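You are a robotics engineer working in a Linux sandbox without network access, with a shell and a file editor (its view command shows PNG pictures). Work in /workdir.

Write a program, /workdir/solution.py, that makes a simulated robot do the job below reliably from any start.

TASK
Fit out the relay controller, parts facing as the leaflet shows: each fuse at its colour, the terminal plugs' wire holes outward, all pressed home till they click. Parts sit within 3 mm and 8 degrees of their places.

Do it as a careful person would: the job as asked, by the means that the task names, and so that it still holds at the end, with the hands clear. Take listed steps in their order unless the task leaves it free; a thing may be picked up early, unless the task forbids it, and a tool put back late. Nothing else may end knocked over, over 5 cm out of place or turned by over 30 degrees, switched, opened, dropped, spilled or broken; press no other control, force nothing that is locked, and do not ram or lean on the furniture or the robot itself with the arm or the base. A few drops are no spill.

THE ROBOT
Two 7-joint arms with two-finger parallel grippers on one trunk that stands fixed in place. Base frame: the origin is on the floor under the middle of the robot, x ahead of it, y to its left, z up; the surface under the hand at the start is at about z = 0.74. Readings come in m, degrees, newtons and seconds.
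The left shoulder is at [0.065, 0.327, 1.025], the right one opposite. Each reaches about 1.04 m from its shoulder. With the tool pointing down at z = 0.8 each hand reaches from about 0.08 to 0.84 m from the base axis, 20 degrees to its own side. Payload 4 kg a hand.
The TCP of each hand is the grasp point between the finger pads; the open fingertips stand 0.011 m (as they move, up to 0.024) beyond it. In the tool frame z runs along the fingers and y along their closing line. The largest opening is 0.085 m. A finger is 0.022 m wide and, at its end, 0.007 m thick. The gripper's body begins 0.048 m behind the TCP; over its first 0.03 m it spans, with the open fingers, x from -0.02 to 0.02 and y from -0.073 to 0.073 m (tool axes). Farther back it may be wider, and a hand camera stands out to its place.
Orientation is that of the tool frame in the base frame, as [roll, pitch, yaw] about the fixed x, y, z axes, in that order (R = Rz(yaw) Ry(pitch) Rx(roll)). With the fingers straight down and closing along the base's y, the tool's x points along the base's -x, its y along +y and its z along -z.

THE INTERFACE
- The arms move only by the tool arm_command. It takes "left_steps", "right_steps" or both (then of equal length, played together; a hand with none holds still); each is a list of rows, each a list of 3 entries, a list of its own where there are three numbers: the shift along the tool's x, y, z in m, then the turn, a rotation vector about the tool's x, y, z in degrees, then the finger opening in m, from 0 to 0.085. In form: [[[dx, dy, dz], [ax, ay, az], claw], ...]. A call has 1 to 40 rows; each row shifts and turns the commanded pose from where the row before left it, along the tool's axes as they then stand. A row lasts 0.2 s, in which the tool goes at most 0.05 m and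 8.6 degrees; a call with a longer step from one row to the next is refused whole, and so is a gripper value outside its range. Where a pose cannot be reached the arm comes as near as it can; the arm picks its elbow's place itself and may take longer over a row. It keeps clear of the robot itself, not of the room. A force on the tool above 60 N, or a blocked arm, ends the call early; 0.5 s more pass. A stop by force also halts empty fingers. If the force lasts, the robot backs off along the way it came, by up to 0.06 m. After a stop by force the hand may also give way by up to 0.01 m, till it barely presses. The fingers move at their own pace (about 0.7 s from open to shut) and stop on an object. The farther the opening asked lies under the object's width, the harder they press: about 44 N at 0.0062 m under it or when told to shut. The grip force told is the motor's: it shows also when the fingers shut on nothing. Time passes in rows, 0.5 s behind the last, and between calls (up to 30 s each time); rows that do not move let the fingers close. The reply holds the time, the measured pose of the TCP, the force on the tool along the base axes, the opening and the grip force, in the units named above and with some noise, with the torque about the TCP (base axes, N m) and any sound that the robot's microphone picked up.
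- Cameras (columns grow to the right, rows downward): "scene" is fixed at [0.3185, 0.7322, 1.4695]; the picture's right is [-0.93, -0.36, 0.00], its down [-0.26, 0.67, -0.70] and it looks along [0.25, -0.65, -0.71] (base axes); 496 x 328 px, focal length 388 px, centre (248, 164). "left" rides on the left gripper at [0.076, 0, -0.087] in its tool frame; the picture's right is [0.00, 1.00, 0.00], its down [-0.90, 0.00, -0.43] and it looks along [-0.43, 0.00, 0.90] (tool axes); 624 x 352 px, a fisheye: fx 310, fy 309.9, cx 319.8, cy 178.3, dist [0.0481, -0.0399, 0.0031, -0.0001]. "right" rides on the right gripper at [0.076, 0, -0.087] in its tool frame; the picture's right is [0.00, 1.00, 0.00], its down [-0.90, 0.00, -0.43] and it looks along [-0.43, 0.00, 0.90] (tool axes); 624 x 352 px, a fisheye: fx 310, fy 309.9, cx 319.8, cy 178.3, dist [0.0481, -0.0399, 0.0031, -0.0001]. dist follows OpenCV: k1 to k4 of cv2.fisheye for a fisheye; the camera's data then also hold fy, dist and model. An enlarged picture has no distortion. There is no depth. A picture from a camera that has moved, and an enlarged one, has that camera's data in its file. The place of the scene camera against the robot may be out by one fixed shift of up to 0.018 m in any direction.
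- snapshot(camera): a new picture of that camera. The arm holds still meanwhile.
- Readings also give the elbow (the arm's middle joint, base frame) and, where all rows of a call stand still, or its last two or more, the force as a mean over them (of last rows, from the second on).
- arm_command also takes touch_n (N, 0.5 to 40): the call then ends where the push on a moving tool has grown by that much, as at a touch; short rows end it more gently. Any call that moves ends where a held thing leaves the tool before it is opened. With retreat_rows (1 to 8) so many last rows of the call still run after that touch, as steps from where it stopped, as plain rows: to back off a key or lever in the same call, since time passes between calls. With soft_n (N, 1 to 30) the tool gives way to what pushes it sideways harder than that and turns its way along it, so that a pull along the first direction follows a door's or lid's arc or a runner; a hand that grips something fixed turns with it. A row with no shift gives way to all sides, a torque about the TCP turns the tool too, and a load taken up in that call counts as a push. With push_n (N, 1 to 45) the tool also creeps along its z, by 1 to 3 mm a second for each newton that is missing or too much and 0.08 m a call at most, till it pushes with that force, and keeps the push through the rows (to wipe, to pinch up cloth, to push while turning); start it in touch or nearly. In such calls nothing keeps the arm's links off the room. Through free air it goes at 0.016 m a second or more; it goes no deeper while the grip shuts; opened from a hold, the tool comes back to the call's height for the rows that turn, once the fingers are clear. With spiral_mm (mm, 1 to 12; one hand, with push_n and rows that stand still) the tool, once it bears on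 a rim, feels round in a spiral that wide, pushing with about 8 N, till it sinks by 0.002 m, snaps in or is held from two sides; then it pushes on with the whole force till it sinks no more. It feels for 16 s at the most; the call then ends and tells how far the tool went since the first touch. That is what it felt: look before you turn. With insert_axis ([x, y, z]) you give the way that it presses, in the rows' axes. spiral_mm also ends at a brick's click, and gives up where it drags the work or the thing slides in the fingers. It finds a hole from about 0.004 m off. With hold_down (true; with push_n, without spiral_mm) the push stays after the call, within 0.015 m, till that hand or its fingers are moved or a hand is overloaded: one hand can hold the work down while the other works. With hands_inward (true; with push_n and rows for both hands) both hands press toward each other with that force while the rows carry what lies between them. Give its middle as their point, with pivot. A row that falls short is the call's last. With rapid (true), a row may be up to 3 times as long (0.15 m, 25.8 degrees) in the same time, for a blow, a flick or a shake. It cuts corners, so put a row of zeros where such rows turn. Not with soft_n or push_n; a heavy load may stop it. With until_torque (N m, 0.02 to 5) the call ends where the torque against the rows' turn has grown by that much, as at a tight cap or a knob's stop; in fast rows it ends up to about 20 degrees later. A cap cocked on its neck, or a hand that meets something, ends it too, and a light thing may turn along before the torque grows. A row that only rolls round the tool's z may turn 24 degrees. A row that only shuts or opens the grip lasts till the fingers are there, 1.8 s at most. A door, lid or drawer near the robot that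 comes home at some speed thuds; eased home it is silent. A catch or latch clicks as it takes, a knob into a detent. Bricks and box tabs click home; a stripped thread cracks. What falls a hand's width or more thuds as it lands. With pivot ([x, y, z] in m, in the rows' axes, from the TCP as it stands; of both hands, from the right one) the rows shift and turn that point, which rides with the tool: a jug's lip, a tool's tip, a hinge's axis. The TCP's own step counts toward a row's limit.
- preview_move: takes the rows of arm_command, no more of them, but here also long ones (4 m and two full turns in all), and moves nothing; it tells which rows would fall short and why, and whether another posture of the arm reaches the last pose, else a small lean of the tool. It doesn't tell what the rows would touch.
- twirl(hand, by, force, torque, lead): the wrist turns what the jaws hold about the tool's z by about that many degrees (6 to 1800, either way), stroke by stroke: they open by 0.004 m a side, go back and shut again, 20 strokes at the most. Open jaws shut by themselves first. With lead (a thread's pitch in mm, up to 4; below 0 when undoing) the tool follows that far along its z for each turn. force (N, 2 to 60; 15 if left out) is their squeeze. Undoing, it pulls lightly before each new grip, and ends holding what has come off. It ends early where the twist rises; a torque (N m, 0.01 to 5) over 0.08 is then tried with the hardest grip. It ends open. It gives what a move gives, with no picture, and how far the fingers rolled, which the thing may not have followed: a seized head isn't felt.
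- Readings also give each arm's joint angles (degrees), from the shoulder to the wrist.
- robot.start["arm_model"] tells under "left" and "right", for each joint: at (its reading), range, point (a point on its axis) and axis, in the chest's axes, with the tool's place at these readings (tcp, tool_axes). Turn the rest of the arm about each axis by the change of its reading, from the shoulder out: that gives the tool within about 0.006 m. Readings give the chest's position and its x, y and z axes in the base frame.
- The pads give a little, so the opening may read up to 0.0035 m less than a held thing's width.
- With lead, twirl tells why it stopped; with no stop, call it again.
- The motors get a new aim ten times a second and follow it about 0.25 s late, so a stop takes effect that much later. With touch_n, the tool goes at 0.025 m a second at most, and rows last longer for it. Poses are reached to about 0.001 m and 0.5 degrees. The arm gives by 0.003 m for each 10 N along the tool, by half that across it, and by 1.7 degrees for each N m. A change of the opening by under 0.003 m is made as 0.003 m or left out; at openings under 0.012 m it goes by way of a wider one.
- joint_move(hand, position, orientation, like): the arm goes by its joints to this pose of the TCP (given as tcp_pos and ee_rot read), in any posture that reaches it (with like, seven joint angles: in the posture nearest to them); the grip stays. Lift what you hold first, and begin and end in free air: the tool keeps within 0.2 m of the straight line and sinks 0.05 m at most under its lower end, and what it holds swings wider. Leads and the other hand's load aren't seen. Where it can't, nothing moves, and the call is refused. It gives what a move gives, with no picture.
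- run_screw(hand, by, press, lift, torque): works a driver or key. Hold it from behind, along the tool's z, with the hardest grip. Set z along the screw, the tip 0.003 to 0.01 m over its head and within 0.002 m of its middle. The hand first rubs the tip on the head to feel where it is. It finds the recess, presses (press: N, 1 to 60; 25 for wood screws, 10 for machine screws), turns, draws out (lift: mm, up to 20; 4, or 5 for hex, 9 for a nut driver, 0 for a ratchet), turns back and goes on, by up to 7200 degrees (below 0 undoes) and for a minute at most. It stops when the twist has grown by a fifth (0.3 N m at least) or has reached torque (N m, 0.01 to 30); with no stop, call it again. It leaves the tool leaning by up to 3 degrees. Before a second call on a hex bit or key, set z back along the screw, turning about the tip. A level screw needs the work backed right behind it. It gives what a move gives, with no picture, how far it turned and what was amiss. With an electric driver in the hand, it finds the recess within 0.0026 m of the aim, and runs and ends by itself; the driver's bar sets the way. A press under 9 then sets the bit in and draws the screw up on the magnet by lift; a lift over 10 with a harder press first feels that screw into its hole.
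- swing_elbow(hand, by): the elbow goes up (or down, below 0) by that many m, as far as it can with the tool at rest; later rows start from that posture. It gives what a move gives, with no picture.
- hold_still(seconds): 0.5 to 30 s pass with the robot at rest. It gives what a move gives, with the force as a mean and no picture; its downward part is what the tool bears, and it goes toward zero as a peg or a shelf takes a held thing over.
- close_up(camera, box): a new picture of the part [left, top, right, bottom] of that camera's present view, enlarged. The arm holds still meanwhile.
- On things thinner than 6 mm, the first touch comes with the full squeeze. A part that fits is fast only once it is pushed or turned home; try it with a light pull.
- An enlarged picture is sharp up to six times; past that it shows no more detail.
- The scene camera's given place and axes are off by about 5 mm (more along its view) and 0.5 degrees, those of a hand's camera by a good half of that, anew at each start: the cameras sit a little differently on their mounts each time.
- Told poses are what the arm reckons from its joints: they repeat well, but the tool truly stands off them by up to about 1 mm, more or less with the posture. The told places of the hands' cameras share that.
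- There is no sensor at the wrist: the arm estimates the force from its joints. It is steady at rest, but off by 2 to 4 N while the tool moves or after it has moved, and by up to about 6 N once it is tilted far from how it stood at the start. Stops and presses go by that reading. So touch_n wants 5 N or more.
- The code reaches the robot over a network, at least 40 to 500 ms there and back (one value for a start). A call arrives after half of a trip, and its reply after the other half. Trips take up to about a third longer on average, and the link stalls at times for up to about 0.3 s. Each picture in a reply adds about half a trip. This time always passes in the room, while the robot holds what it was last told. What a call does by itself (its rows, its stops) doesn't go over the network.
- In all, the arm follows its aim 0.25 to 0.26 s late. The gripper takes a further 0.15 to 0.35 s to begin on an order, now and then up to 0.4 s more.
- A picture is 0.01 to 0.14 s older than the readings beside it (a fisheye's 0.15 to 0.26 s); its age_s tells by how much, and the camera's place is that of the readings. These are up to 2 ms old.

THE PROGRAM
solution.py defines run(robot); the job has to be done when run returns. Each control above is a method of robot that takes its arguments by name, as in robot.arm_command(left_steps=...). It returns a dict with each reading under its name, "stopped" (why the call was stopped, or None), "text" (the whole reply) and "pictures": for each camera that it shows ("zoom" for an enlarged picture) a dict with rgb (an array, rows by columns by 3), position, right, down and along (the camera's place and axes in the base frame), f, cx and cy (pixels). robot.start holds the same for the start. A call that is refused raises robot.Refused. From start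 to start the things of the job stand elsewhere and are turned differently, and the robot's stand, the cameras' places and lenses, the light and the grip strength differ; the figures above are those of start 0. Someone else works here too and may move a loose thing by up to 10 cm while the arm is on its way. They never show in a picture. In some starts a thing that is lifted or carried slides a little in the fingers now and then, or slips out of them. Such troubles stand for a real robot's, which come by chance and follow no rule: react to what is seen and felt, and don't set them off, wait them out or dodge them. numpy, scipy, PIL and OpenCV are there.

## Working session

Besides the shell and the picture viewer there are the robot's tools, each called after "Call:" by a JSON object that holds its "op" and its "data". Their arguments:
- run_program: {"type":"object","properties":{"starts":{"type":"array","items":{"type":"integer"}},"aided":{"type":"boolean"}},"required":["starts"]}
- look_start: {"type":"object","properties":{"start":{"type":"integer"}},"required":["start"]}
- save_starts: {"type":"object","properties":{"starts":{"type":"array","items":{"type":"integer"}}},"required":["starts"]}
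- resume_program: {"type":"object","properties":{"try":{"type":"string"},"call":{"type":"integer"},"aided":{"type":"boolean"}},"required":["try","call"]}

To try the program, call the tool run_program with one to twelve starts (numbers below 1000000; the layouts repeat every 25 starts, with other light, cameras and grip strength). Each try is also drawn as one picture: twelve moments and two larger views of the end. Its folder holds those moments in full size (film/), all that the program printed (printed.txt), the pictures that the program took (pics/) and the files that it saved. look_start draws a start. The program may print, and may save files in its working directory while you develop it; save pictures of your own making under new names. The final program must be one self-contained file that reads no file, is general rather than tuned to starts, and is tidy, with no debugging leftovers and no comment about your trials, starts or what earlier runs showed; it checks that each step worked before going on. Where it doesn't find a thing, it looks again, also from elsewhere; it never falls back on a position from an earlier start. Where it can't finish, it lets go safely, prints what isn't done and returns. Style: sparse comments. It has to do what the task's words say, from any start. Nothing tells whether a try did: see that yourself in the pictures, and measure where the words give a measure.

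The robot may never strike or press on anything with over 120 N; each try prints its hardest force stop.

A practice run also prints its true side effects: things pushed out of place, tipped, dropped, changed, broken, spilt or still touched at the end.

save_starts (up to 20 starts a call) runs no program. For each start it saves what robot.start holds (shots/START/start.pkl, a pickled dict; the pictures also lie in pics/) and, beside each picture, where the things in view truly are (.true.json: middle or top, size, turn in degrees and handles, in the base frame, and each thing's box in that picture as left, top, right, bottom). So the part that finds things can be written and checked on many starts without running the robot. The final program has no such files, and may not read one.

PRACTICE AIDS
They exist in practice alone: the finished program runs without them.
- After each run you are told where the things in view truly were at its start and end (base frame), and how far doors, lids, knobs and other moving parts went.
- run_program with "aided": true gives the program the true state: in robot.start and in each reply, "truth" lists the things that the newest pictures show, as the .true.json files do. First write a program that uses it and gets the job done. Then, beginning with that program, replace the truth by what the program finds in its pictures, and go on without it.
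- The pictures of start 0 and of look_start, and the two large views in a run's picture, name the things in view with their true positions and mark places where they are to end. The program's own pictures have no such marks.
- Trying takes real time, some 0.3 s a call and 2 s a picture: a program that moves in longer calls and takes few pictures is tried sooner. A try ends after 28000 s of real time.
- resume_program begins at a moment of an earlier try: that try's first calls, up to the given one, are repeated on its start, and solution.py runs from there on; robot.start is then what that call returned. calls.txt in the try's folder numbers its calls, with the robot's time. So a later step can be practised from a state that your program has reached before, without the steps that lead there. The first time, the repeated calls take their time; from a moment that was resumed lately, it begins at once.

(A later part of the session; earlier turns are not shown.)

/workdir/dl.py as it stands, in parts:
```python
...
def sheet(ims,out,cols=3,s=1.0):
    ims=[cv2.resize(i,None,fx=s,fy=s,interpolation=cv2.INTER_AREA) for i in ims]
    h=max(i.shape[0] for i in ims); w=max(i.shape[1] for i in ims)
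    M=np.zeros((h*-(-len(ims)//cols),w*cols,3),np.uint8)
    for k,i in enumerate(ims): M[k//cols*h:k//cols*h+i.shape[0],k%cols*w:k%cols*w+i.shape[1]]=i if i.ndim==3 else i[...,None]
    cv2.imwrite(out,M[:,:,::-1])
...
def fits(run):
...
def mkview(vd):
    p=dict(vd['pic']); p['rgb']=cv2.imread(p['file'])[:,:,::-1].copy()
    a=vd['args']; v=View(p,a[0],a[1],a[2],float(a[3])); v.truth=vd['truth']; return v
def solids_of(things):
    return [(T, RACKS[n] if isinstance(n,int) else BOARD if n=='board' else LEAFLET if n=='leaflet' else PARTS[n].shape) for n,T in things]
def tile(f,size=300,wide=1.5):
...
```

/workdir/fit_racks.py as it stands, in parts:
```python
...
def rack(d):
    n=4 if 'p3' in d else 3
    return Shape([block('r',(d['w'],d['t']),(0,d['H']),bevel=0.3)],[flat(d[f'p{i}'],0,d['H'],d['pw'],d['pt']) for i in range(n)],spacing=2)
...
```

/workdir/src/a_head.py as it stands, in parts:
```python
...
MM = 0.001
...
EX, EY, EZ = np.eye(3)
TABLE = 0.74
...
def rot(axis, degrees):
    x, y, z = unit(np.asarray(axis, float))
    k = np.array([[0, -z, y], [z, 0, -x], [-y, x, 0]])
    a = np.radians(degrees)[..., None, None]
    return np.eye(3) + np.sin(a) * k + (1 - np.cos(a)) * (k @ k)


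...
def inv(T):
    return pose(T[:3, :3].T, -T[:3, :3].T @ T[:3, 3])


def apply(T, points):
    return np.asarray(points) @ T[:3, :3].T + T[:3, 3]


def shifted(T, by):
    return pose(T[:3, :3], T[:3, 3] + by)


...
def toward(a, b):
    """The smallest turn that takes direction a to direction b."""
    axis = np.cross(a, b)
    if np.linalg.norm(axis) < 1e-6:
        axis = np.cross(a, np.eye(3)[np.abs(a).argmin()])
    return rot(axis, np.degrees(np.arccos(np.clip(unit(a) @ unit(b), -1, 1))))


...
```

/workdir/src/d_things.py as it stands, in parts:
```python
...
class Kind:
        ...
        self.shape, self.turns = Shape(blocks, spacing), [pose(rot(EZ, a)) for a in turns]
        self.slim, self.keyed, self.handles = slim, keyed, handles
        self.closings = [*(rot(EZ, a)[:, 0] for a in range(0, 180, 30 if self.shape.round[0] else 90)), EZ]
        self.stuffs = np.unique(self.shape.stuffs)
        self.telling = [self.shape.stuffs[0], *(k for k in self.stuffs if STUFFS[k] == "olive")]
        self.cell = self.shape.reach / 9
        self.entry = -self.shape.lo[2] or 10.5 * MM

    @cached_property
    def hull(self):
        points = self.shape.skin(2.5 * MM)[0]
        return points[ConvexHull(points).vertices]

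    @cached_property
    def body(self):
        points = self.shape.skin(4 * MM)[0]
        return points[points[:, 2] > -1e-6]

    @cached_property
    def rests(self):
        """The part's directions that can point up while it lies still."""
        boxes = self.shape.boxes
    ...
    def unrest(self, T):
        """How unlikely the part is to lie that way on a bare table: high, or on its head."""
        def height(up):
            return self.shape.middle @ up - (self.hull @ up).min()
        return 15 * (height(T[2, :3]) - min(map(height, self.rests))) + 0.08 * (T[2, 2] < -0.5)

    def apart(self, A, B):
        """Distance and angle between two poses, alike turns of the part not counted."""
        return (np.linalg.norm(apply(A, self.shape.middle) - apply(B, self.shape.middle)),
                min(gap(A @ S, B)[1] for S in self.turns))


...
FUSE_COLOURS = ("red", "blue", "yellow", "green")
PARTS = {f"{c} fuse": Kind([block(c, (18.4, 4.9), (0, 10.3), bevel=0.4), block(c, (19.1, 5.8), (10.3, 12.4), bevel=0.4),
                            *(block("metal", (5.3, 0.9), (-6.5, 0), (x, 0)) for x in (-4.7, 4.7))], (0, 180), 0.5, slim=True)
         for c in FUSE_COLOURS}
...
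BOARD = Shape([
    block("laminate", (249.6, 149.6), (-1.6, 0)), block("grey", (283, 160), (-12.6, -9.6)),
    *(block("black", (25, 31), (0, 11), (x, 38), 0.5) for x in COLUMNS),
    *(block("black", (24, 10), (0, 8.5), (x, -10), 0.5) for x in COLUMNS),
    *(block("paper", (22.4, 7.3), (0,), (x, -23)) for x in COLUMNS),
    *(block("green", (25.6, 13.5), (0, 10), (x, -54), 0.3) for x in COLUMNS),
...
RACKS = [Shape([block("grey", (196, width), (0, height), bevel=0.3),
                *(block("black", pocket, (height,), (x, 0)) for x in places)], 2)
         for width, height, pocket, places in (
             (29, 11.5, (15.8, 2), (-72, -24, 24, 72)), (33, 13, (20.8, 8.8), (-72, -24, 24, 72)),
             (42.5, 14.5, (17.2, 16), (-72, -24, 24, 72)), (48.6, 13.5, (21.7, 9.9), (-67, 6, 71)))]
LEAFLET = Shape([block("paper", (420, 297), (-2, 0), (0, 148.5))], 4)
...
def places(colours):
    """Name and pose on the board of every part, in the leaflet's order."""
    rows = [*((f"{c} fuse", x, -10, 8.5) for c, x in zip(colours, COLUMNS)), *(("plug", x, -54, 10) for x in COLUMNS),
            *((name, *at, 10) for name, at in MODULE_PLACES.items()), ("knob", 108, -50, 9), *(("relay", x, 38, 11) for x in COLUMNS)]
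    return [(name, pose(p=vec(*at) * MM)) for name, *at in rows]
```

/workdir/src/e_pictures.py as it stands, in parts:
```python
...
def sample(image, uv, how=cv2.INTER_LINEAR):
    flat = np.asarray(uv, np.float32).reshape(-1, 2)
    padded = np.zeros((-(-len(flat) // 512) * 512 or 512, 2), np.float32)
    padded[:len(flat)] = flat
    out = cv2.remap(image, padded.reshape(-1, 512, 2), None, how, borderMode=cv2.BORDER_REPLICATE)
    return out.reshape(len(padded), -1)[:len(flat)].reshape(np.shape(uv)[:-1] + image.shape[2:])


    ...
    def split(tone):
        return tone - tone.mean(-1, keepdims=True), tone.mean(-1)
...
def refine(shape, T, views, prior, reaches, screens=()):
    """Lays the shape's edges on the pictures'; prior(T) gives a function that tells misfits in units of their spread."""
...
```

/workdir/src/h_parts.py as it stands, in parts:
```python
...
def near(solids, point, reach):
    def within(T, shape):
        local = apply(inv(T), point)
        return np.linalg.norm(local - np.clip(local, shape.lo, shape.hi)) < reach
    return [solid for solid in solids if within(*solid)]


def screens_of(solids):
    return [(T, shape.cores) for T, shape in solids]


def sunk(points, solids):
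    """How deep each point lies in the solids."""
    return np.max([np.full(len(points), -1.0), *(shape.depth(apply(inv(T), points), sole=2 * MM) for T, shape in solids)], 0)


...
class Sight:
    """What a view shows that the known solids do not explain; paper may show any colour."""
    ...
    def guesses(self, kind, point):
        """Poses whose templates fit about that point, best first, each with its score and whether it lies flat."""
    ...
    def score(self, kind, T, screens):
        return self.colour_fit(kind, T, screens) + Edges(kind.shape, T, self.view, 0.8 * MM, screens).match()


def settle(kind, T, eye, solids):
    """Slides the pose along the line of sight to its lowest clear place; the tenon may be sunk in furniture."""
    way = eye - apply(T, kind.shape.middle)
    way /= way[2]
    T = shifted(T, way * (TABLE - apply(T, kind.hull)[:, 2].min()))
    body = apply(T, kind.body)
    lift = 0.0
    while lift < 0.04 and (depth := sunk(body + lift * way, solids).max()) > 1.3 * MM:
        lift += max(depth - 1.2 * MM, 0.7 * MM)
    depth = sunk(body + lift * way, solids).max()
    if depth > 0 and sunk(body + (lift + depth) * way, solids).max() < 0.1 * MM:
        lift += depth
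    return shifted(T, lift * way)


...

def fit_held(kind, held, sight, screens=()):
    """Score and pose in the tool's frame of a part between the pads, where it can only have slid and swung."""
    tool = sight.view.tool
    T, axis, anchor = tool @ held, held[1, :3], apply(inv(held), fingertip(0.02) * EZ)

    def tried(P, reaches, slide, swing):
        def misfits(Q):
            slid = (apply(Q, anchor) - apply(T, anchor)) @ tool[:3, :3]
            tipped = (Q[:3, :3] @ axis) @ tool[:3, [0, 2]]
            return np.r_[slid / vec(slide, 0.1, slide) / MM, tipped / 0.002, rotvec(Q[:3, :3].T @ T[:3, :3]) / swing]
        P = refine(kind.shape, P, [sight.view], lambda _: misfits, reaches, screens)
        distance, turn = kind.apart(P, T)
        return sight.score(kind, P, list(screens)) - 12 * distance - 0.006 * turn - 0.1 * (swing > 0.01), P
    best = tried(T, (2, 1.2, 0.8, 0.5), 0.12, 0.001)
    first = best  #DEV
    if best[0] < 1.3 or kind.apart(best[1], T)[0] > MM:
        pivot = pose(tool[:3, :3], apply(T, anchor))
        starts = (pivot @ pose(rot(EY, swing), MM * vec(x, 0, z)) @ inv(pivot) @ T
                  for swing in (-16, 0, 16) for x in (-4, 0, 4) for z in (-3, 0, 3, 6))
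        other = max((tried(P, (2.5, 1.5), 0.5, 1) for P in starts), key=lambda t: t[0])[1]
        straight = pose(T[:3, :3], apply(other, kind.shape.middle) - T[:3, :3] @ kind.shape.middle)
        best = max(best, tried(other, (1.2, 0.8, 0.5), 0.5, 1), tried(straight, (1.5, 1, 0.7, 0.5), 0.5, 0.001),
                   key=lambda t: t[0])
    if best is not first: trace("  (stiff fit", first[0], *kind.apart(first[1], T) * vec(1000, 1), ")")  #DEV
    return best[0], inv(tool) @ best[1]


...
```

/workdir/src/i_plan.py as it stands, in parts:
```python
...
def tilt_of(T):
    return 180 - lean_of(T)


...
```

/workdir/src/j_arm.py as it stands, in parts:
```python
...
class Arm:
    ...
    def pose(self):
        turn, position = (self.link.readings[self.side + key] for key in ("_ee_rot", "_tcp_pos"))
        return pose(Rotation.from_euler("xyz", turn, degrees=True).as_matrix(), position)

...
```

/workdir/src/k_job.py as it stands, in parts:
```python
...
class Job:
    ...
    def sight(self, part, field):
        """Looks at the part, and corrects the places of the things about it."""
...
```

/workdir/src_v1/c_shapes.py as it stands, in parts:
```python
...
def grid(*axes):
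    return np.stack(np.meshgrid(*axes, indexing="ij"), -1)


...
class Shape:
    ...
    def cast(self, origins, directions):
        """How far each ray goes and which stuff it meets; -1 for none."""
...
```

```bash
cd /workdir && cat src/g_find.py && cat dl.py hooks.py
```

```text
# ---------------------------------------------------------------- finding the furniture

CELL = 3 * MM
GROUND = grid(np.arange(0.2, 1.05, CELL), np.arange(-0.85, 0.7, CELL))


def ground_map(views, z):
    """Seen from above at that height: how much each cell looks like mat, grey, green and black."""
    groups = (("mat",), ("grey", "paper", "metal"), ("laminate", "green"), ("black",))
    points = np.concatenate([GROUND, np.full_like(GROUND[..., :1], z)], -1)
    total, weight = np.zeros(GROUND.shape[:2] + (4,), np.float32), np.full(GROUND.shape[:2], 1e-3, np.float32)
    for view in views:
        uv = view.project(points)
        seen = view.shows(uv)
        chances = np.exp(view.stuffs(uv[seen]))
        chances /= chances.sum(1, keepdims=True)
        near = (0.4 / np.linalg.norm(points[seen] - view.eye, axis=1)) ** 4
        total[seen] += near[:, None] * np.stack([chances[:, [STUFFS.index(s) for s in g]].sum(1) for g in groups], 1)
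        weight[seen] += near
    return total / weight[..., None]


def stencil_fit(ground, stencil, reach, yaws):
    """The best score of a stencil (a function of x and y) for each cell, and its yaw."""
    n = int(reach / CELL)
    cells = grid(*[np.arange(-n, n + 1) * CELL] * 2)
    padded = np.pad(ground, [(n, n), (n, n)] + [(0, 0)] * (ground.ndim - 2))
    best, turn = np.full(ground.shape[:2], -np.inf), np.zeros(ground.shape[:2])
    for yaw in yaws:
        local = cells @ rot(EZ, yaw)[:2, :2]
        score = cv2.matchTemplate(padded, stencil(local[..., 0], local[..., 1]).astype(np.float32), cv2.TM_CCORR)
        best, turn = np.maximum(score, best), np.where(score > best, yaw, turn)
    return best, turn


def peak_pose(score, turn, z):
    at = np.unravel_index(score.argmax(), score.shape)
    return pose(rot(EZ, turn[at]), (*GROUND[at], z)), score[at]


def centre_surround(x, y, length, width, rim=9 * MM):
    off = np.maximum(np.abs(x) - length / 2, np.abs(y) - width / 2)
    inside, around = off < 0, (off > 0) & (off < rim)
    return inside / inside.sum() - around / around.sum()


def covers(T, shape, margin):
    local = (GROUND - T[:2, 3]) @ T[:2, :2]
    return ((local > shape.lo[:2] - margin) & (local < shape.hi[:2] + margin)).all(-1)


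def best_views(views, T, shape, count):
    points = apply(T, shape.edges[0][::7])
    return sorted(views, key=lambda v: -v.shows(v.project(points)).mean() * v.scale(T[:3, 3]))[:count]


def fit_furniture(shape, T, views, reaches):
    T = refine(shape, T, views, level_at(T[2, 3], 0.02 * MM), reaches)
    edges = [Edges(shape, T, view, MM) for view in views]
    return T, np.average([e.match() for e in edges], weights=[e.share + 1e-6 for e in edges])


def find_board(views, ground):
    def stencil(x, y):
        sockets = BOARD.boxes[BOARD.stuffs == STUFFS.index("black")]
        black = sum((lo[0] < x) & (x < hi[0]) & (lo[1] < y) & (y < hi[1]) for lo, hi in sockets)
        outline = centre_surround(x, y, 0.25, 0.15)
        return np.stack([outline, black / black.sum() - np.maximum(outline, 0)], -1)
    layers = np.stack([ground[..., 2] + ground[..., 3], ground[..., 3]], -1)
    T, score = peak_pose(*stencil_fit(layers, stencil, 0.16, range(0, 360, 5)), TABLE + BOARD_HEIGHT)
    T, match = fit_furniture(BOARD, T, best_views(views, T, BOARD, 4), (7, 5, 3, 2, 1.2, 0.8))
    return T if score > 0.6 and match > 0.2 else None


def find_leaflet(views, board):
    def stencil(x, y):
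        return centre_surround(x, y - 0.004, 0.42, 0.012, 0.014) * (y < 0.010)
    ground = ground_map(views, TABLE)
    layer = (ground[..., 1] - ground[..., 0]) * ~covers(board, BOARD, 0.004)
    T, score = peak_pose(*stencil_fit(layer, stencil, 0.23, range(-130, -49, 2)), TABLE)
    return T @ pose(p=-9 * MM * EY) if score > 0.7 else None


def find_racks(views, ground, taken):
    layer = ground[..., 1] + ground[..., 3] / 2 - ground[..., 0]
    for T, shape in taken:
        layer[covers(T, shape, 0.003)] = 0
    fits = [stencil_fit(layer, lambda x, y: centre_surround(x, y, 0.198, w), 0.115, range(0, 180, 4)) for w in (0.033, 0.048)]
    score, turn = np.maximum(fits[0][0], fits[1][0]), np.where(fits[0][0] > fits[1][0], fits[0][1], fits[1][1])
    racks = []
    for _ in RACKS:
        T, best = peak_pose(score, turn, TABLE)
        if best < 0.8:
            break
        score[covers(T, RACKS[0], 0.02)] = 0
        near = best_views(views, T, RACKS[0], 3)
        tries = [(*fit_furniture(shape, T @ pose(rot(EZ, a)), near, (6, 4, 2.5, 1.5, 1)), shape)
                 for shape, a in [*((s, 0) for s in RACKS), (RACKS[-1], 180)]]
        T, _, shape = max(tries, key=lambda t: t[1])
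        racks.append((T, shape))
    return racks


def read_labels(views, board):
    """The fuse colours in the order of the holders."""
    votes = np.zeros((4, 4))
    for view in views:
        for i, x in enumerate(COLUMNS):
            uv = view.project(apply(board, grid(x + np.linspace(-8, 8, 5), [-25, -23], [0]).reshape(-1, 3) * MM))
            if view.shows(uv).all():
                votes[i] += view.stuffs(uv)[:, [STUFFS.index(c) for c in FUSE_COLOURS]].mean(0)
    return [FUSE_COLOURS[k] for k in linear_sum_assignment(-votes)[1]]
import glob,pickle,sys,json,time,os
def source(*names):
    for f in names: exec(compile(open(f'/workdir/src/{f}.py').read(),f,'exec'),globals())
source(*sorted(os.path.basename(f)[:-3] for f in glob.glob('/workdir/src/*.py')))
np.set_printoptions(precision=2,suppress=True,linewidth=170)
def readlog(d,rgb=True):
    f=open(d+'/log.pkl','rb'); L=[]
    while True:
        try: L.append(pickle.load(f))
        except EOFError: break
    files=[x for x in sorted(glob.glob(d+'/pics/*.png'),key=lambda x:int(os.path.basename(x).split('_')[0])) if not os.path.basename(x).startswith('000')]
    k=0
    for i,(name,kw,o) in enumerate(L):
        if not isinstance(o,dict): continue
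        for c,p in o['pictures'].items():
            if i==0: p['file']=f'{d}/pics/000_{c}.png'
            else: p['file']=files[k] if k<len(files) else None; k+=1
            if rgb and p['file'] and os.path.exists(p['file']): p['rgb']=cv2.imread(p['file'])[:,:,::-1].copy()
    return L
def tcp(o,h): return pose(Rotation.from_euler('xyz',o[h+'_ee_rot'],degrees=True).as_matrix(),o[h+'_tcp_pos'])
def survey(s):
    L=readlog(glob.glob(f'/workdir/runs/01[12]_start{s}')[0]); own={'left':[],'right':[]}; tiles=[]; snaps=[]; last=None
    for name,kw,o in L:
        if not isinstance(o,dict): print('refused',s,name,o); continue
        if 'left_tcp_pos' in o: last=o
        if name in('close_up','snapshot'):
            p=list(o['pictures'].values())[0]; h=kw['camera']; p.update(hand=h,tool=tcp(last,h),w=last[h+'_gripper_width'])
            (snaps if name=='snapshot' else own[h] if kw['box'][1]==130 else tiles).append(p)
    truth=json.load(open(f'/workdir/shots/{s%25}/pics/000_scene.true.json'))['things']
    return dict(own=own,tiles=tiles,snaps=snaps,truth=truth,start=L[0][2])
def sheet(ims,out,cols=3,s=1.0):
    ims=[cv2.resize(i,None,fx=s,fy=s,interpolation=cv2.INTER_AREA) for i in ims]
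    h=max(i.shape[0] for i in ims); w=max(i.shape[1] for i in ims)
    M=np.zeros((h*-(-len(ims)//cols),w*cols,3),np.uint8)
    for k,i in enumerate(ims): M[k//cols*h:k//cols*h+i.shape[0],k%cols*w:k%cols*w+i.shape[1]]=i if i.ndim==3 else i[...,None]
    cv2.imwrite(out,M[:,:,::-1])
def label(im,t,at=(4,16),col=(255,255,0),s=0.55):
    im=np.ascontiguousarray(im); cv2.putText(im,str(t),(int(at[0]),int(at[1])),0,s,col,1,cv2.LINE_AA); return im
def views(s,D=None):
    D=D or survey(s); C=pickle.load(open('/workdir/calib.pkl','rb')); V=[]
    for p in D['tiles']:
        v=View(p,*C[s,p['hand']],p['tool'],p['w']); v.hand=p['hand']; V.append(v)
    return V,D
def draw(view,shape,T,screens=(),im=None,col=(255,0,255),r=12):
    im=view.rgb.copy() if im is None else im
    e=Edges(shape,T,view,0.0005,screens,most=3000); within=max(0.35*MM,1.1/e.scale)
    for u,w in zip(view.project(apply(T,e.points)),e.weight/e.trust*np.exp(-(e.miss/within)**2)):
        cv2.circle(im,tuple((u*16).round().astype(int)),r,col if w>0.4 else (255,255,0),-1,cv2.LINE_AA,4)
    return im
def crop(view,im,P,half,size=200):
    u=view.project(vec(*P)); k=size/(2*half*view.scale(vec(*P)))
    return cv2.warpAffine(im,np.array([[k,0,size/2-k*u[0]],[0,k,size/2-k*u[1]]]),(size,size),flags=cv2.INTER_LINEAR)
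def furn(s):
    F={**pickle.load(open('/workdir/furn_a.pkl','rb')),**pickle.load(open('/workdir/furn_b.pkl','rb'))}
    B,Lf,R=F[s]
    return [(B,BOARD),*((T,RACKS[k]) for T,k in R),(Lf@pose(p=-9*MM*EY)@LEAFLET_SLOPE,LEAFLET)]
def tname(n): return {'green terminal plug':'plug','white knob':'knob','orange relay':'relay'}.get(n, n if 'fuse' in n else n.split(' ',1)[1])
WANT=[n for n in PARTS for _ in range(4 if n in('plug','relay') else 1)]
def trace(*w): print('    ',*[np.round(x,2) if isinstance(x,(float,np.ndarray)) else x for x in w])
def fits(run):
    d=glob.glob('/workdir/runs/'+run)[0]; f=open(d+'/fits.pkl','rb'); F=[]
    files=[x for x in sorted(glob.glob(d+'/pics/*.png'),key=lambda x:int(os.path.basename(x).split('_')[0])) if not os.path.basename(x).startswith('000')]
    while True:
        try: F.append(pickle.load(f))
        except EOFError: return F
        F[-1]['run']=os.path.basename(d)
        for v in F[-1].get('views') or [F[-1]['view']]:
            if 'file' not in v['pic']: v['pic']['file']=files[v['pic']['k']]
def mkview(vd):
    p=dict(vd['pic']); p['rgb']=cv2.imread(p['file'])[:,:,::-1].copy()
    a=vd['args']; v=View(p,a[0],a[1],a[2],float(a[3])); v.truth=vd['truth']; return v
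def solids_of(things):
    return [(T, RACKS[n] if isinstance(n,int) else BOARD if n=='board' else LEAFLET if n=='leaflet' else PARTS[n].shape) for n,T in things]
def tile(f,size=300,wide=1.5):
    v=mkview(f['view'] if 'view' in f else f['views'][0]); k=PARTS[f['name']]
    T=v.tool@(f['new'] if f['new'] is not None else f['held']) if f['what']=='held' else f['new']
    im=draw(v,k.shape,T,screens_of(near(solids_of(f['things']),T[:3,3],0.05)) if f['what']!='held' else (),r=9)
    if f['what']=='grasp':
        tool=T@f['tips']
        for s in (1,-1):
            P=apply(tool,np.array([(x,s*f['width']/2,z) for x,z in((-.011,-.02),(-.011,0),(.011,0),(.011,-.02))])); cv2.polylines(im,[v.project(P).round().astype(np.int32)],False,(0,255,255),1,cv2.LINE_AA)
    return label(crop(v,im,apply(T,k.shape.middle),k.shape.reach*wide,size),f"{f['run'][9:]} {f['what']} {f['t']:.0f}")
def _hooks(path):
    import pickle
    f=open(path,'wb')
    def put(job,part,**k):
        k.update(name=part.name,t=job.link.readings['time'],things=[(t.name if t.name!='rack' else RACKS.index(t.shape),t.T) for t in job.things(part)]); pickle.dump(k,f); f.flush()
    vi=View.__init__
    def init(self,picture,*a):
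        vi(self,picture,*a); self.rec=dict(pic={x:y for x,y in picture.items() if x!='rgb'},args=[np.copy(x) for x in a],truth=JOB.link.robot.truth); JOB.last=self
    View.__init__=init
    ch,lo,sh,gr=Job.check_hold,Job.locate,Job.shown_on_board,Job.grasp
    def check_hold(job,part,view,*a):
        held=job.arm.held
        try: return ch(job,part,view,*a)
        finally: put(job,part,what='held',held=held,new=job.arm.held,view=view.rec)
    def locate(job,part,sights):
        T=part.T
        try: return lo(job,part,sights)
        finally: put(job,part,what='locate',T=T,new=part.T,placed=part.placed,views=[s.view.rec for s in sights])
    def shown(job,part,*a):
        try: return sh(job,part,*a)
        finally: put(job,part,what='shown',new=part.T,view=JOB.last.rec)
    def grasp(job,part,move):
        put(job,part,what='grasp',new=part.T,tips=move.tips,width=move.width,way=move.way,view=JOB.last.rec); return gr(job,part,move)
    Job.check_hold,Job.locate,Job.shown_on_board,Job.grasp=check_hold,locate,shown,grasp
```

```bash
cd /workdir && cp -r src src_v2 && cat t20.py && cat src/b_kin.py | sed -n 55,105p && ls runs | tr '\n' ' ' && df -h /workdir | tail -1
```

```text
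exec(open('/workdir/dl.py').read())
F=[f for f in fits('021_start1') if f['what']=='locate' and 'green' in f['name'] and 829<f['t']<1250]
for f in F[:6]:
    v=mkview(f['views'][0]); k=PARTS[f['name']]; s=Sight(v,solids_of(f['things']))
    tr=[t for t in v.truth if t['name']=='green fuse' or ('green' in t['name'] and 'fuse' in t['name'] and 'holder' not in t['name'])][0]
    c=apply(f['T'],k.shape.middle); G=s.guesses(k,c); solids=near(s.solids,c,0.04)
    print(round(f['t']),tr['centre'],'board z',s.solids[0][0][2,3])
    for sc,T,flat in G:
        S=settle(k,T,v.eye,solids); r,P=fit_part(k,[(sc,T,flat)],[s])
        print('  ',round(float(sc),2),flat,round(tilt_of(T)),'settled',apply(S,k.shape.middle)*1000,'->',round(r,2),round(tilt_of(P)),apply(P,k.shape.middle)*1000, round(float(s.colour_fit(k,P,screens_of(solids))),2))
        reach = T[:3, 3] - self.hand * T[:3, 2] - self.shoulder
        d = np.linalg.norm(reach)
        if not 0.2 < d < self.upper + self.fore - 0.003:
            return np.zeros((0, 7)), np.zeros(0)
        ahead = reach / d
        up = unit(EZ - ahead * ahead[2])
        swivel = np.radians(np.arange(-30, 71, 10.0))
        along = (self.upper ** 2 - self.fore ** 2 + d * d) / (2 * d)
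        out = np.outer(np.cos(swivel), up) + np.outer(np.sin(swivel), self.side * np.cross(up, ahead))
        elbow = along * ahead + np.sqrt(max(self.upper ** 2 - along ** 2, 0)) * out

        def aim(v):
            a = np.stack([np.arctan2(v[:, 1], v[:, 0]), np.arctan2(np.hypot(v[:, 0], v[:, 1]), v[:, 2])], 1)
            return a, Rotation.from_euler("ZY", a).as_matrix()
        a12, R2 = aim(elbow)
        a34, R4 = aim(np.einsum("nji,nj->ni", R2, reach - elbow))
        M = np.transpose(R2 @ R4, (0, 2, 1)) @ T[:3, :3] @ self.tool[:3, :3].T
        a56, R6 = aim(M[:, :, 2])
        M = np.transpose(R6, (0, 2, 1)) @ M
        q = np.degrees(np.hstack([a12, a34, a56, np.arctan2(M[:, 1, :1], M[:, 0, :1])]))
        flipped = q * vec(1, 1, 1, 1, 1, -1, 1) + vec(0, 0, 0, 0, 180, 0, 180)
        q = wrap(np.vstack([q, flipped]) * self.signs)
        low = np.maximum(0, 0.10 - elbow[:, 2]) * 30
        cost = self.strain(q) + np.tile(((np.degrees(swivel) - 15) / 35) ** 2 + low, 2) + (q[:, 4] / 130) ** 2
        return q, cost

    def cost(self, T):
        costs = self.rough(T)[1]
        return float(costs.min()) if len(costs) else np.inf

    def solve(self, T, near=None, then=()):
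        """A comfortable posture at T from which the poses in 'then' can be followed."""
        q, cost = self.rough(T)
        if near is not None and len(q):
            cost = cost + (np.abs(q - near) / 200).sum(1) + 1.5 * (q[:, 5] * near[5] < 0)
        best = (np.inf, None)
        for i in np.argsort(cost)[:6]:
            if cost[i] > best[0] or not np.isfinite(cost[i]):
                break
            exact = last = self.refine(T, q[i])
            total, before = cost[i], T
            for goal in (T, *then):
                steps = 1 + int(max(np.array(gap(before, goal)) / (0.08, 25)))
                for k in range(steps):
                    last = None if last is None else self.refine(blend(before, goal, (k + 1) / steps), last)
                total += np.inf if last is None else 0.5 * self.strain(last)[0]
                before = goal
            if total < best[0]:
                best = (total, exact)
        return best[1]

003_start0 004_start0 005_start0 006_start0 007_start1 007_start10 007_start14 007_start19 007_start2 007_start3 008_start0 009_start0 010_start0 011_start25 011_start26 011_start27 011_start28 011_start29 011_start30 011_start31 011_start32 011_start33 011_start34 011_start35 011_start36 012_start37 012_start38 012_start39 012_start40 012_start41 012_start42 012_start43 012_start44 012_start45 012_start46 012_start47 012_start48 013_start1 013_start3 014_start1 015_start1 016_start3 017_start1 018_start3 019_start3 020_start3 021_start1 021_start10 021_start3 021_start6 022_start10 023_start10 024_start6 025_start3 026_start6 027_start19 028_start19 029_start19 030_start10 031_start10 /dev/vda        252G  3.3G   78G   5% /
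```

```bash
cd /workdir && python3 - <<'E'
import re
s=open('src/h_parts.py').read()
a=s.index('def settle('); b=s.index('def fit_held(')
new='''class Relief:
    """How high the solids reach about a point; their sides are drawn in, as their places are not exact."""

    def __init__(self, solids, point, reach):
        solids = [solid for solid in solids if solid[1] is not LEAFLET]
        steps = np.arange(-reach, reach, MM)
        sky = grid(point[0] + steps, point[1] + steps, [1.0]).reshape(-1, 3)
        drops = [shape.cast(apply(inv(T), sky), np.tile(-T[2, :3], (len(sky), 1)))[0] for T, shape in solids]
        heights = 1 - np.min([np.full(len(sky), 1 - TABLE), *drops], 0).reshape(len(steps), -1)
        self.origin, self.heights = sky[0, :2], ndimage.minimum_filter(heights, 5).astype(np.float32)
        self.pockets = np.vstack([EZ, *(apply(T, POCKETS[shape]) for T, shape in solids if shape in POCKETS)])

    def settle(self, kind, T, eye):
        """Slides the pose along the line of sight to its lowest clear place; the tenon may be sunk in a pocket."""
        way, skin = eye - apply(T, kind.shape.middle), kind.shape.skin(4 * MM)[0]
        lifts = np.outer(TABLE - apply(T, kind.hull)[:, 2].min() + np.arange(200) * 0.25 * MM, way / way[2])
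        points = apply(T, skin) + lifts[:, None]
        depth = sample(self.heights, (points[..., :2] - self.origin)[..., ::-1] / MM, cv2.INTER_NEAREST) - points[..., 2]
        at_pocket = np.linalg.norm(T[:3, 3] + lifts[:, None] - self.pockets, axis=2).min(1) < 6 * MM
        depth[np.outer(at_pocket & (T[2, 2] > 0.8), skin[:, 2] < -1e-6)] = 0
        return shifted(T, lifts[(depth.max(1) < 0.15 * MM).argmax()])


def all_rests(kind, middle):
    """Guesses for a part that shows poorly: every way that it can lie there."""
    turns = []
    for R in (rot(EZ, yaw) @ toward(up, EZ) for up in kind.rests for yaw in range(0, 360, 24)):
        if not any(((other @ S[:3, :3]) * R).sum() > 2.9 for other in turns for S in kind.turns):
            turns.append(R)
    return [(0, pose(R, middle - R @ kind.shape.middle), True) for R in turns]


def fit_part(kind, guesses, sights, expected=None):
    """The best of the guesses once laid on the pictures' edges: its score, near 2 at best, and its pose."""
    views, eye, middle = [sight.view for sight in sights], sights[0].view.eye, apply(guesses[0][1], kind.shape.middle)
    solids = near(sights[0].solids, middle, kind.shape.reach + 0.025)
    screens, relief = screens_of(solids), Relief(solids, middle, kind.shape.reach + 0.03)

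    def tried(T, flat, reaches):
        def resting(now):
            height = apply(relief.settle(kind, now, eye), kind.shape.middle)[2]
            up = kind.rests[(kind.rests @ now[2, :3]).argmax()]
            return lambda P: np.r_[(apply(P, kind.shape.middle)[2] - height) / (0.05 * MM), flat * P[:2, :3] @ up / 0.002]
        T = refine(kind.shape, T, views, resting, reaches, screens)
        leaning = sunk(apply(T, kind.shape.skin(4 * MM)[0]), solids).max() > -2 * MM
        doubt = 0.12 * (not flat) if leaning else 0.3 * (not flat) + kind.unrest(T)
        if expected is not None and np.less(kind.apart(T, expected), (6 * MM, 20)).all():
            doubt -= 0.15
        return np.mean([sight.score(kind, T, screens) for sight in sights]) - doubt, T, flat
    tries = sorted((tried(relief.settle(kind, T, eye), flat, (2.5, 1.6, 1)) for _, T, flat in guesses), key=lambda t: -t[0])
    tries = [tried(T, flat, (1.5, 1, 0.7)) for _, T, flat in tries[:2]] + [tried(tries[0][1], False, (2, 1.4, 1, 0.7))]
    return max(tries, key=lambda t: t[0])[:2]


'''
open('src/h_parts.py','w').write(s[:a]+new+s[b:])
s=open('src/d_things.py').read()
s=s.replace('''    @cached_property
    def body(self):
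        points = self.shape.skin(4 * MM)[0]
        return points[points[:, 2] > -1e-6]

''','')
s+='''

POCKETS = {BOARD: [T[:3, 3] for _, T in places(FUSE_COLOURS)], **{rack: rack.boxes[1:].mean(1) for rack in RACKS}}
'''
open('src/d_things.py','w').write(s)
E
cat > t25.py <<'E'
exec(open('/workdir/dl.py').read())
def tru(v,name,c):
    th=[t for t in v.truth or [] if all(w in t['name'] for w in name.split()) and 'holder' not in t['name']]
    return min(th,key=lambda t:np.linalg.norm(t['centre']-c)) if th else None
def err(v,name,T):
    c=apply(T,PARTS[name].shape.middle); t=tru(v,name,c)
    return (np.linalg.norm(c-t['centre'])/MM,abs(tilt_of(T)-t['tilt']),t['tilt']) if t else (np.nan,)*3
for run in sys.argv[1:]:
  n=0;t0=time.time()
  for f in fits(run):
    if f['what']!='locate': continue
    k=PARTS[f['name']]; V=[mkview(v) for v in f['views']]; S=[Sight(v,solids_of(f['things'])) for v in V]; c=apply(f['T'],k.shape.middle)
    G=[(0,f['T'],bool((k.rests@f['T'][2,:3]).max()>0.999)),*S[0].guesses(k,c)]
    sc,T=fit_part(k,G,S,f['T'] if f['placed'] else None); s0=sc; n+=1
    if sc<1.15:
        sc,T=max((sc,T),fit_part(k,all_rests(k,apply(T,k.shape.middle)),S),key=lambda t:t[0])
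    e0,e1=err(V[0],f['name'],f['new']),err(V[0],f['name'],T)
    if not(e0[0]<2.6 and e0[1]<6 and e1[0]<2.6 and e1[1]<6 and s0>1.15): print(run[9:],round(f['t']),f['name'],len(V),'old %.1f %.0f'%e0[:2],'new %.1f %.0f /%.0f'%e1,'%.2f %.2f'%(s0,sc),flush=True)
  print(run,n,(time.time()-t0)/n)
E
(python3 t25.py 021_start1 021_start3 > a.txt 2>&1 & python3 t25.py 021_start6 021_start10 > b.txt 2>&1; wait); cat a.txt b.txt
```

```text
1 603 green fuse 1 old 3.2 0 new 3.2 0 /87 1.60 1.60
1 676 green fuse 1 old 2.8 0 new 2.8 0 /87 1.59 1.59
1 844 green fuse 1 old 2.9 42 new 2.6 1 /87 0.95 0.97
1 869 green fuse 1 old 2.8 10 new 1.6 1 /87 0.93 0.93
1 900 green fuse 1 old 2.8 10 new 0.9 1 /87 0.88 0.89
1 1001 green fuse 1 old 2.9 13 new 0.5 1 /87 0.75 0.83
1 1096 green fuse 1 old 3.3 4 new 3.0 1 /87 0.96 0.96
1 1214 green fuse 1 old 3.3 27 new 0.4 1 /87 0.67 0.83
1 1219 green fuse 1 old 3.3 27 new 1.2 1 /87 0.87 0.87
1 1247 green fuse 1 old 2.4 7 new 2.7 1 /87 0.92 0.92
1 1281 green fuse 1 old 4.0 73 new 2.6 1 /87 0.91 0.91
1 1292 green fuse 1 old 4.0 73 new 1.3 0 /87 0.89 0.89
1 1319 green fuse 1 old 2.9 0 new 2.7 0 /87 0.87 0.87
1 1436 green fuse 1 old 1.4 11 new 1.1 0 /87 0.86 0.86
1 1460 green fuse 1 old 2.7 10 new 1.6 1 /87 0.95 0.95
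1 1490 green fuse 1 old 2.7 10 new 1.3 0 /87 0.87 0.89
1 1512 green fuse 1 old 3.0 28 new 0.5 1 /87 0.84 0.85
1 1518 green fuse 1 old 2.9 16 new 0.9 0 /87 0.86 0.87
1 1532 green fuse 1 old 3.0 9 new 2.7 0 /87 0.93 0.94
1 1580 plug 2 old 3.5 1 new 1.1 0 /0 1.20 1.20
1 1700 plug 2 old 1.0 0 new 1.0 0 /90 1.12 1.12
1 2075 knob 1 old 2.8 0 new 2.8 0 /0 1.24 1.24
1 2128 relay 1 old 1.8 1 new 1.6 0 /90 1.12 1.12
021_start1 75 1.1371616903940838
3 93 red fuse 1 old 4.4 21 new 4.5 22 /0 1.38 1.38
3 586 yellow fuse 1 old 3.1 0 new 3.1 0 /87 1.50 1.50
3 589 yellow fuse 2 old 3.1 0 new 3.1 0 /87 1.54 1.54
021_start3 62 0.6443161233778922
6 78 red fuse 2 old 4.1 1 new 1.3 0 /0 1.33 1.33
6 639 blue fuse 1 old 4.7 87 new 1.1 1 /87 1.05 1.05
6 797 yellow fuse 1 old 5.1 91 new 5.7 92 /123 1.06 1.06
6 801 yellow fuse 2 old 7.1 90 new 5.8 36 /123 0.96 0.96
6 920 blue fuse 1 old 4.7 87 new 7.3 87 /87 1.06 1.06
6 1661 yellow fuse 1 old 8.2 66 new 12.6 70 /87 1.23 1.23
6 1664 yellow fuse 1 old 6.3 68 new 13.5 77 /87 1.10 1.10
6 1737 control module 1 old 2.4 0 new 2.4 0 /0 1.00 1.00
6 1740 control module 2 old 2.3 0 new 2.3 0 /0 1.12 1.12
021_start6 84 0.9942894464447385
10 105 control module 1 old 3.7 2 new 3.4 30 /1 0.87 0.89
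10 109 control module 2 old 1.7 1 new 6.1 2 /1 0.84 0.86
10 144 control module 1 old 1.9 1 new 7.5 13 /1 1.09 1.09
10 148 control module 2 old 1.9 1 new 7.7 6 /1 0.85 0.85
10 186 control module 1 old 1.8 1 new 7.1 12 /1 1.12 1.12
10 190 control module 2 old 1.6 1 new 7.8 1 /1 1.02 1.02
10 225 control module 1 old 3.0 2 new 6.4 1 /1 0.93 0.93
10 229 control module 2 old 1.7 1 new 5.8 1 /1 0.90 0.97
10 343 red fuse 1 old 1.4 7 new 1.4 7 /87 1.51 1.51
10 403 blue fuse 1 old 4.8 24 new 4.9 24 /0 1.05 1.05
10 407 blue fuse 2 old 1.4 0 new 1.4 0 /0 1.08 1.08
10 1316 control module 1 old 1.3 1 new 8.3 5 /1 0.70 0.70
10 1320 control module 2 old 2.5 1 new 8.3 1 /1 0.56 0.57
10 1362 control module 1 old 2.6 1 new 8.3 6 /1 1.15 1.15
10 1366 control module 2 old 2.6 1 new 5.7 17 /1 1.00 1.00
10 1408 control module 1 old 2.6 1 new 8.8 5 /1 0.71 0.71
10 1412 control module 2 old 2.3 1 new 8.0 1 /1 0.68 0.68
10 1456 control module 1 old 1.5 1 new 9.1 6 /1 1.08 1.08
10 1460 control module 2 old 1.4 1 new 7.3 11 /1 0.97 0.97
021_start10 76 1.8503349674375433
```

```bash
cd /workdir && cat > t26.py <<'E'
exec(open('/workdir/dl.py').read())
ims=[]
for a in sys.argv[1:]:
    run,t=a.split(':')
    f=min((f for f in fits(run) if f['what']=='locate'),key=lambda f:abs(f['t']-float(t)))
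    k=PARTS[f['name']]; V=[mkview(v) for v in f['views']]; S=[Sight(v,solids_of(f['things'])) for v in V]; c=apply(f['T'],k.shape.middle)
    G=[(0,f['T'],bool((k.rests@f['T'][2,:3]).max()>0.999)),*S[0].guesses(k,c)]
    sc,T=fit_part(k,G,S,f['T'] if f['placed'] else None)
    s2,T2=fit_part(k,all_rests(k,apply(T,k.shape.middle)),S)
    th=[t for t in V[0].truth if all(w in t['name'] for w in f['name'].split()) and 'holder' not in t['name']]; t=min(th,key=lambda t:np.linalg.norm(t['centre']-c))
    print(a,f['name'],t['centre'],t['tilt'],t['yaw'],'|',round(sc,2),apply(T,k.shape.middle)*1000,round(tilt_of(T)),'|',round(s2,2),apply(T2,k.shape.middle)*1000,round(tilt_of(T2)))
    f['new']=T; ims.append(tile(f,300,2.2))
sheet(ims,'v/s.png',4)
E
python3 t26.py 021_start6:639 021_start6:797 021_start6:801 021_start6:920 021_start6:1661 021_start6:1664 021_start3:93 021_start10:403
```

```text
021_start6:639 blue fuse [0.625, -0.112, 0.755] 87 -93.0 | 1.05 [ 624.01 -111.61  755.08] 88 | 1.05 [ 624.01 -111.61  755.08] 88
021_start6:797 yellow fuse [0.618, -0.152, 0.76] 123 89.0 | 1.06 [ 622.81 -154.18  762.18] 31 | 0.95 [ 621.94 -152.17  755.08] 87
021_start6:801 yellow fuse [0.618, -0.152, 0.76] 123 89.0 | 0.96 [ 622.71 -153.89  761.57] 29 | 0.96 [ 621.07 -152.8   755.09] 87
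021_start6:920 blue fuse [0.625, -0.112, 0.755] 87 -93.0 | 1.06 [ 622.94 -111.55  761.95] 0 | 1.06 [ 622.94 -111.55  761.95] 0
021_start6:1661 yellow fuse [0.633, -0.154, 0.755] 87 88.0 | 1.23 [ 622.42 -154.19  761.86] 17 | 1.08 [ 623.37 -153.76  761.95] 0
021_start6:1664 yellow fuse [0.633, -0.154, 0.755] 87 88.0 | 1.1 [ 621.47 -153.86  761.95] 10 | 1.02 [ 621.85 -153.92  761.95] 0
021_start3:93 red fuse [0.58, 0.231, 0.754] 0 -90.0 | 1.38 [578.13 232.86 757.62] 22 | 0.91 [579.08 230.89 761.54] 177
021_start10:403 blue fuse [0.58, 0.277, 0.754] 0 -90.0 | 1.05 [579.94 279.84 757.96] 24 | 0.5 [580.35 280.67 754.45] 0
```

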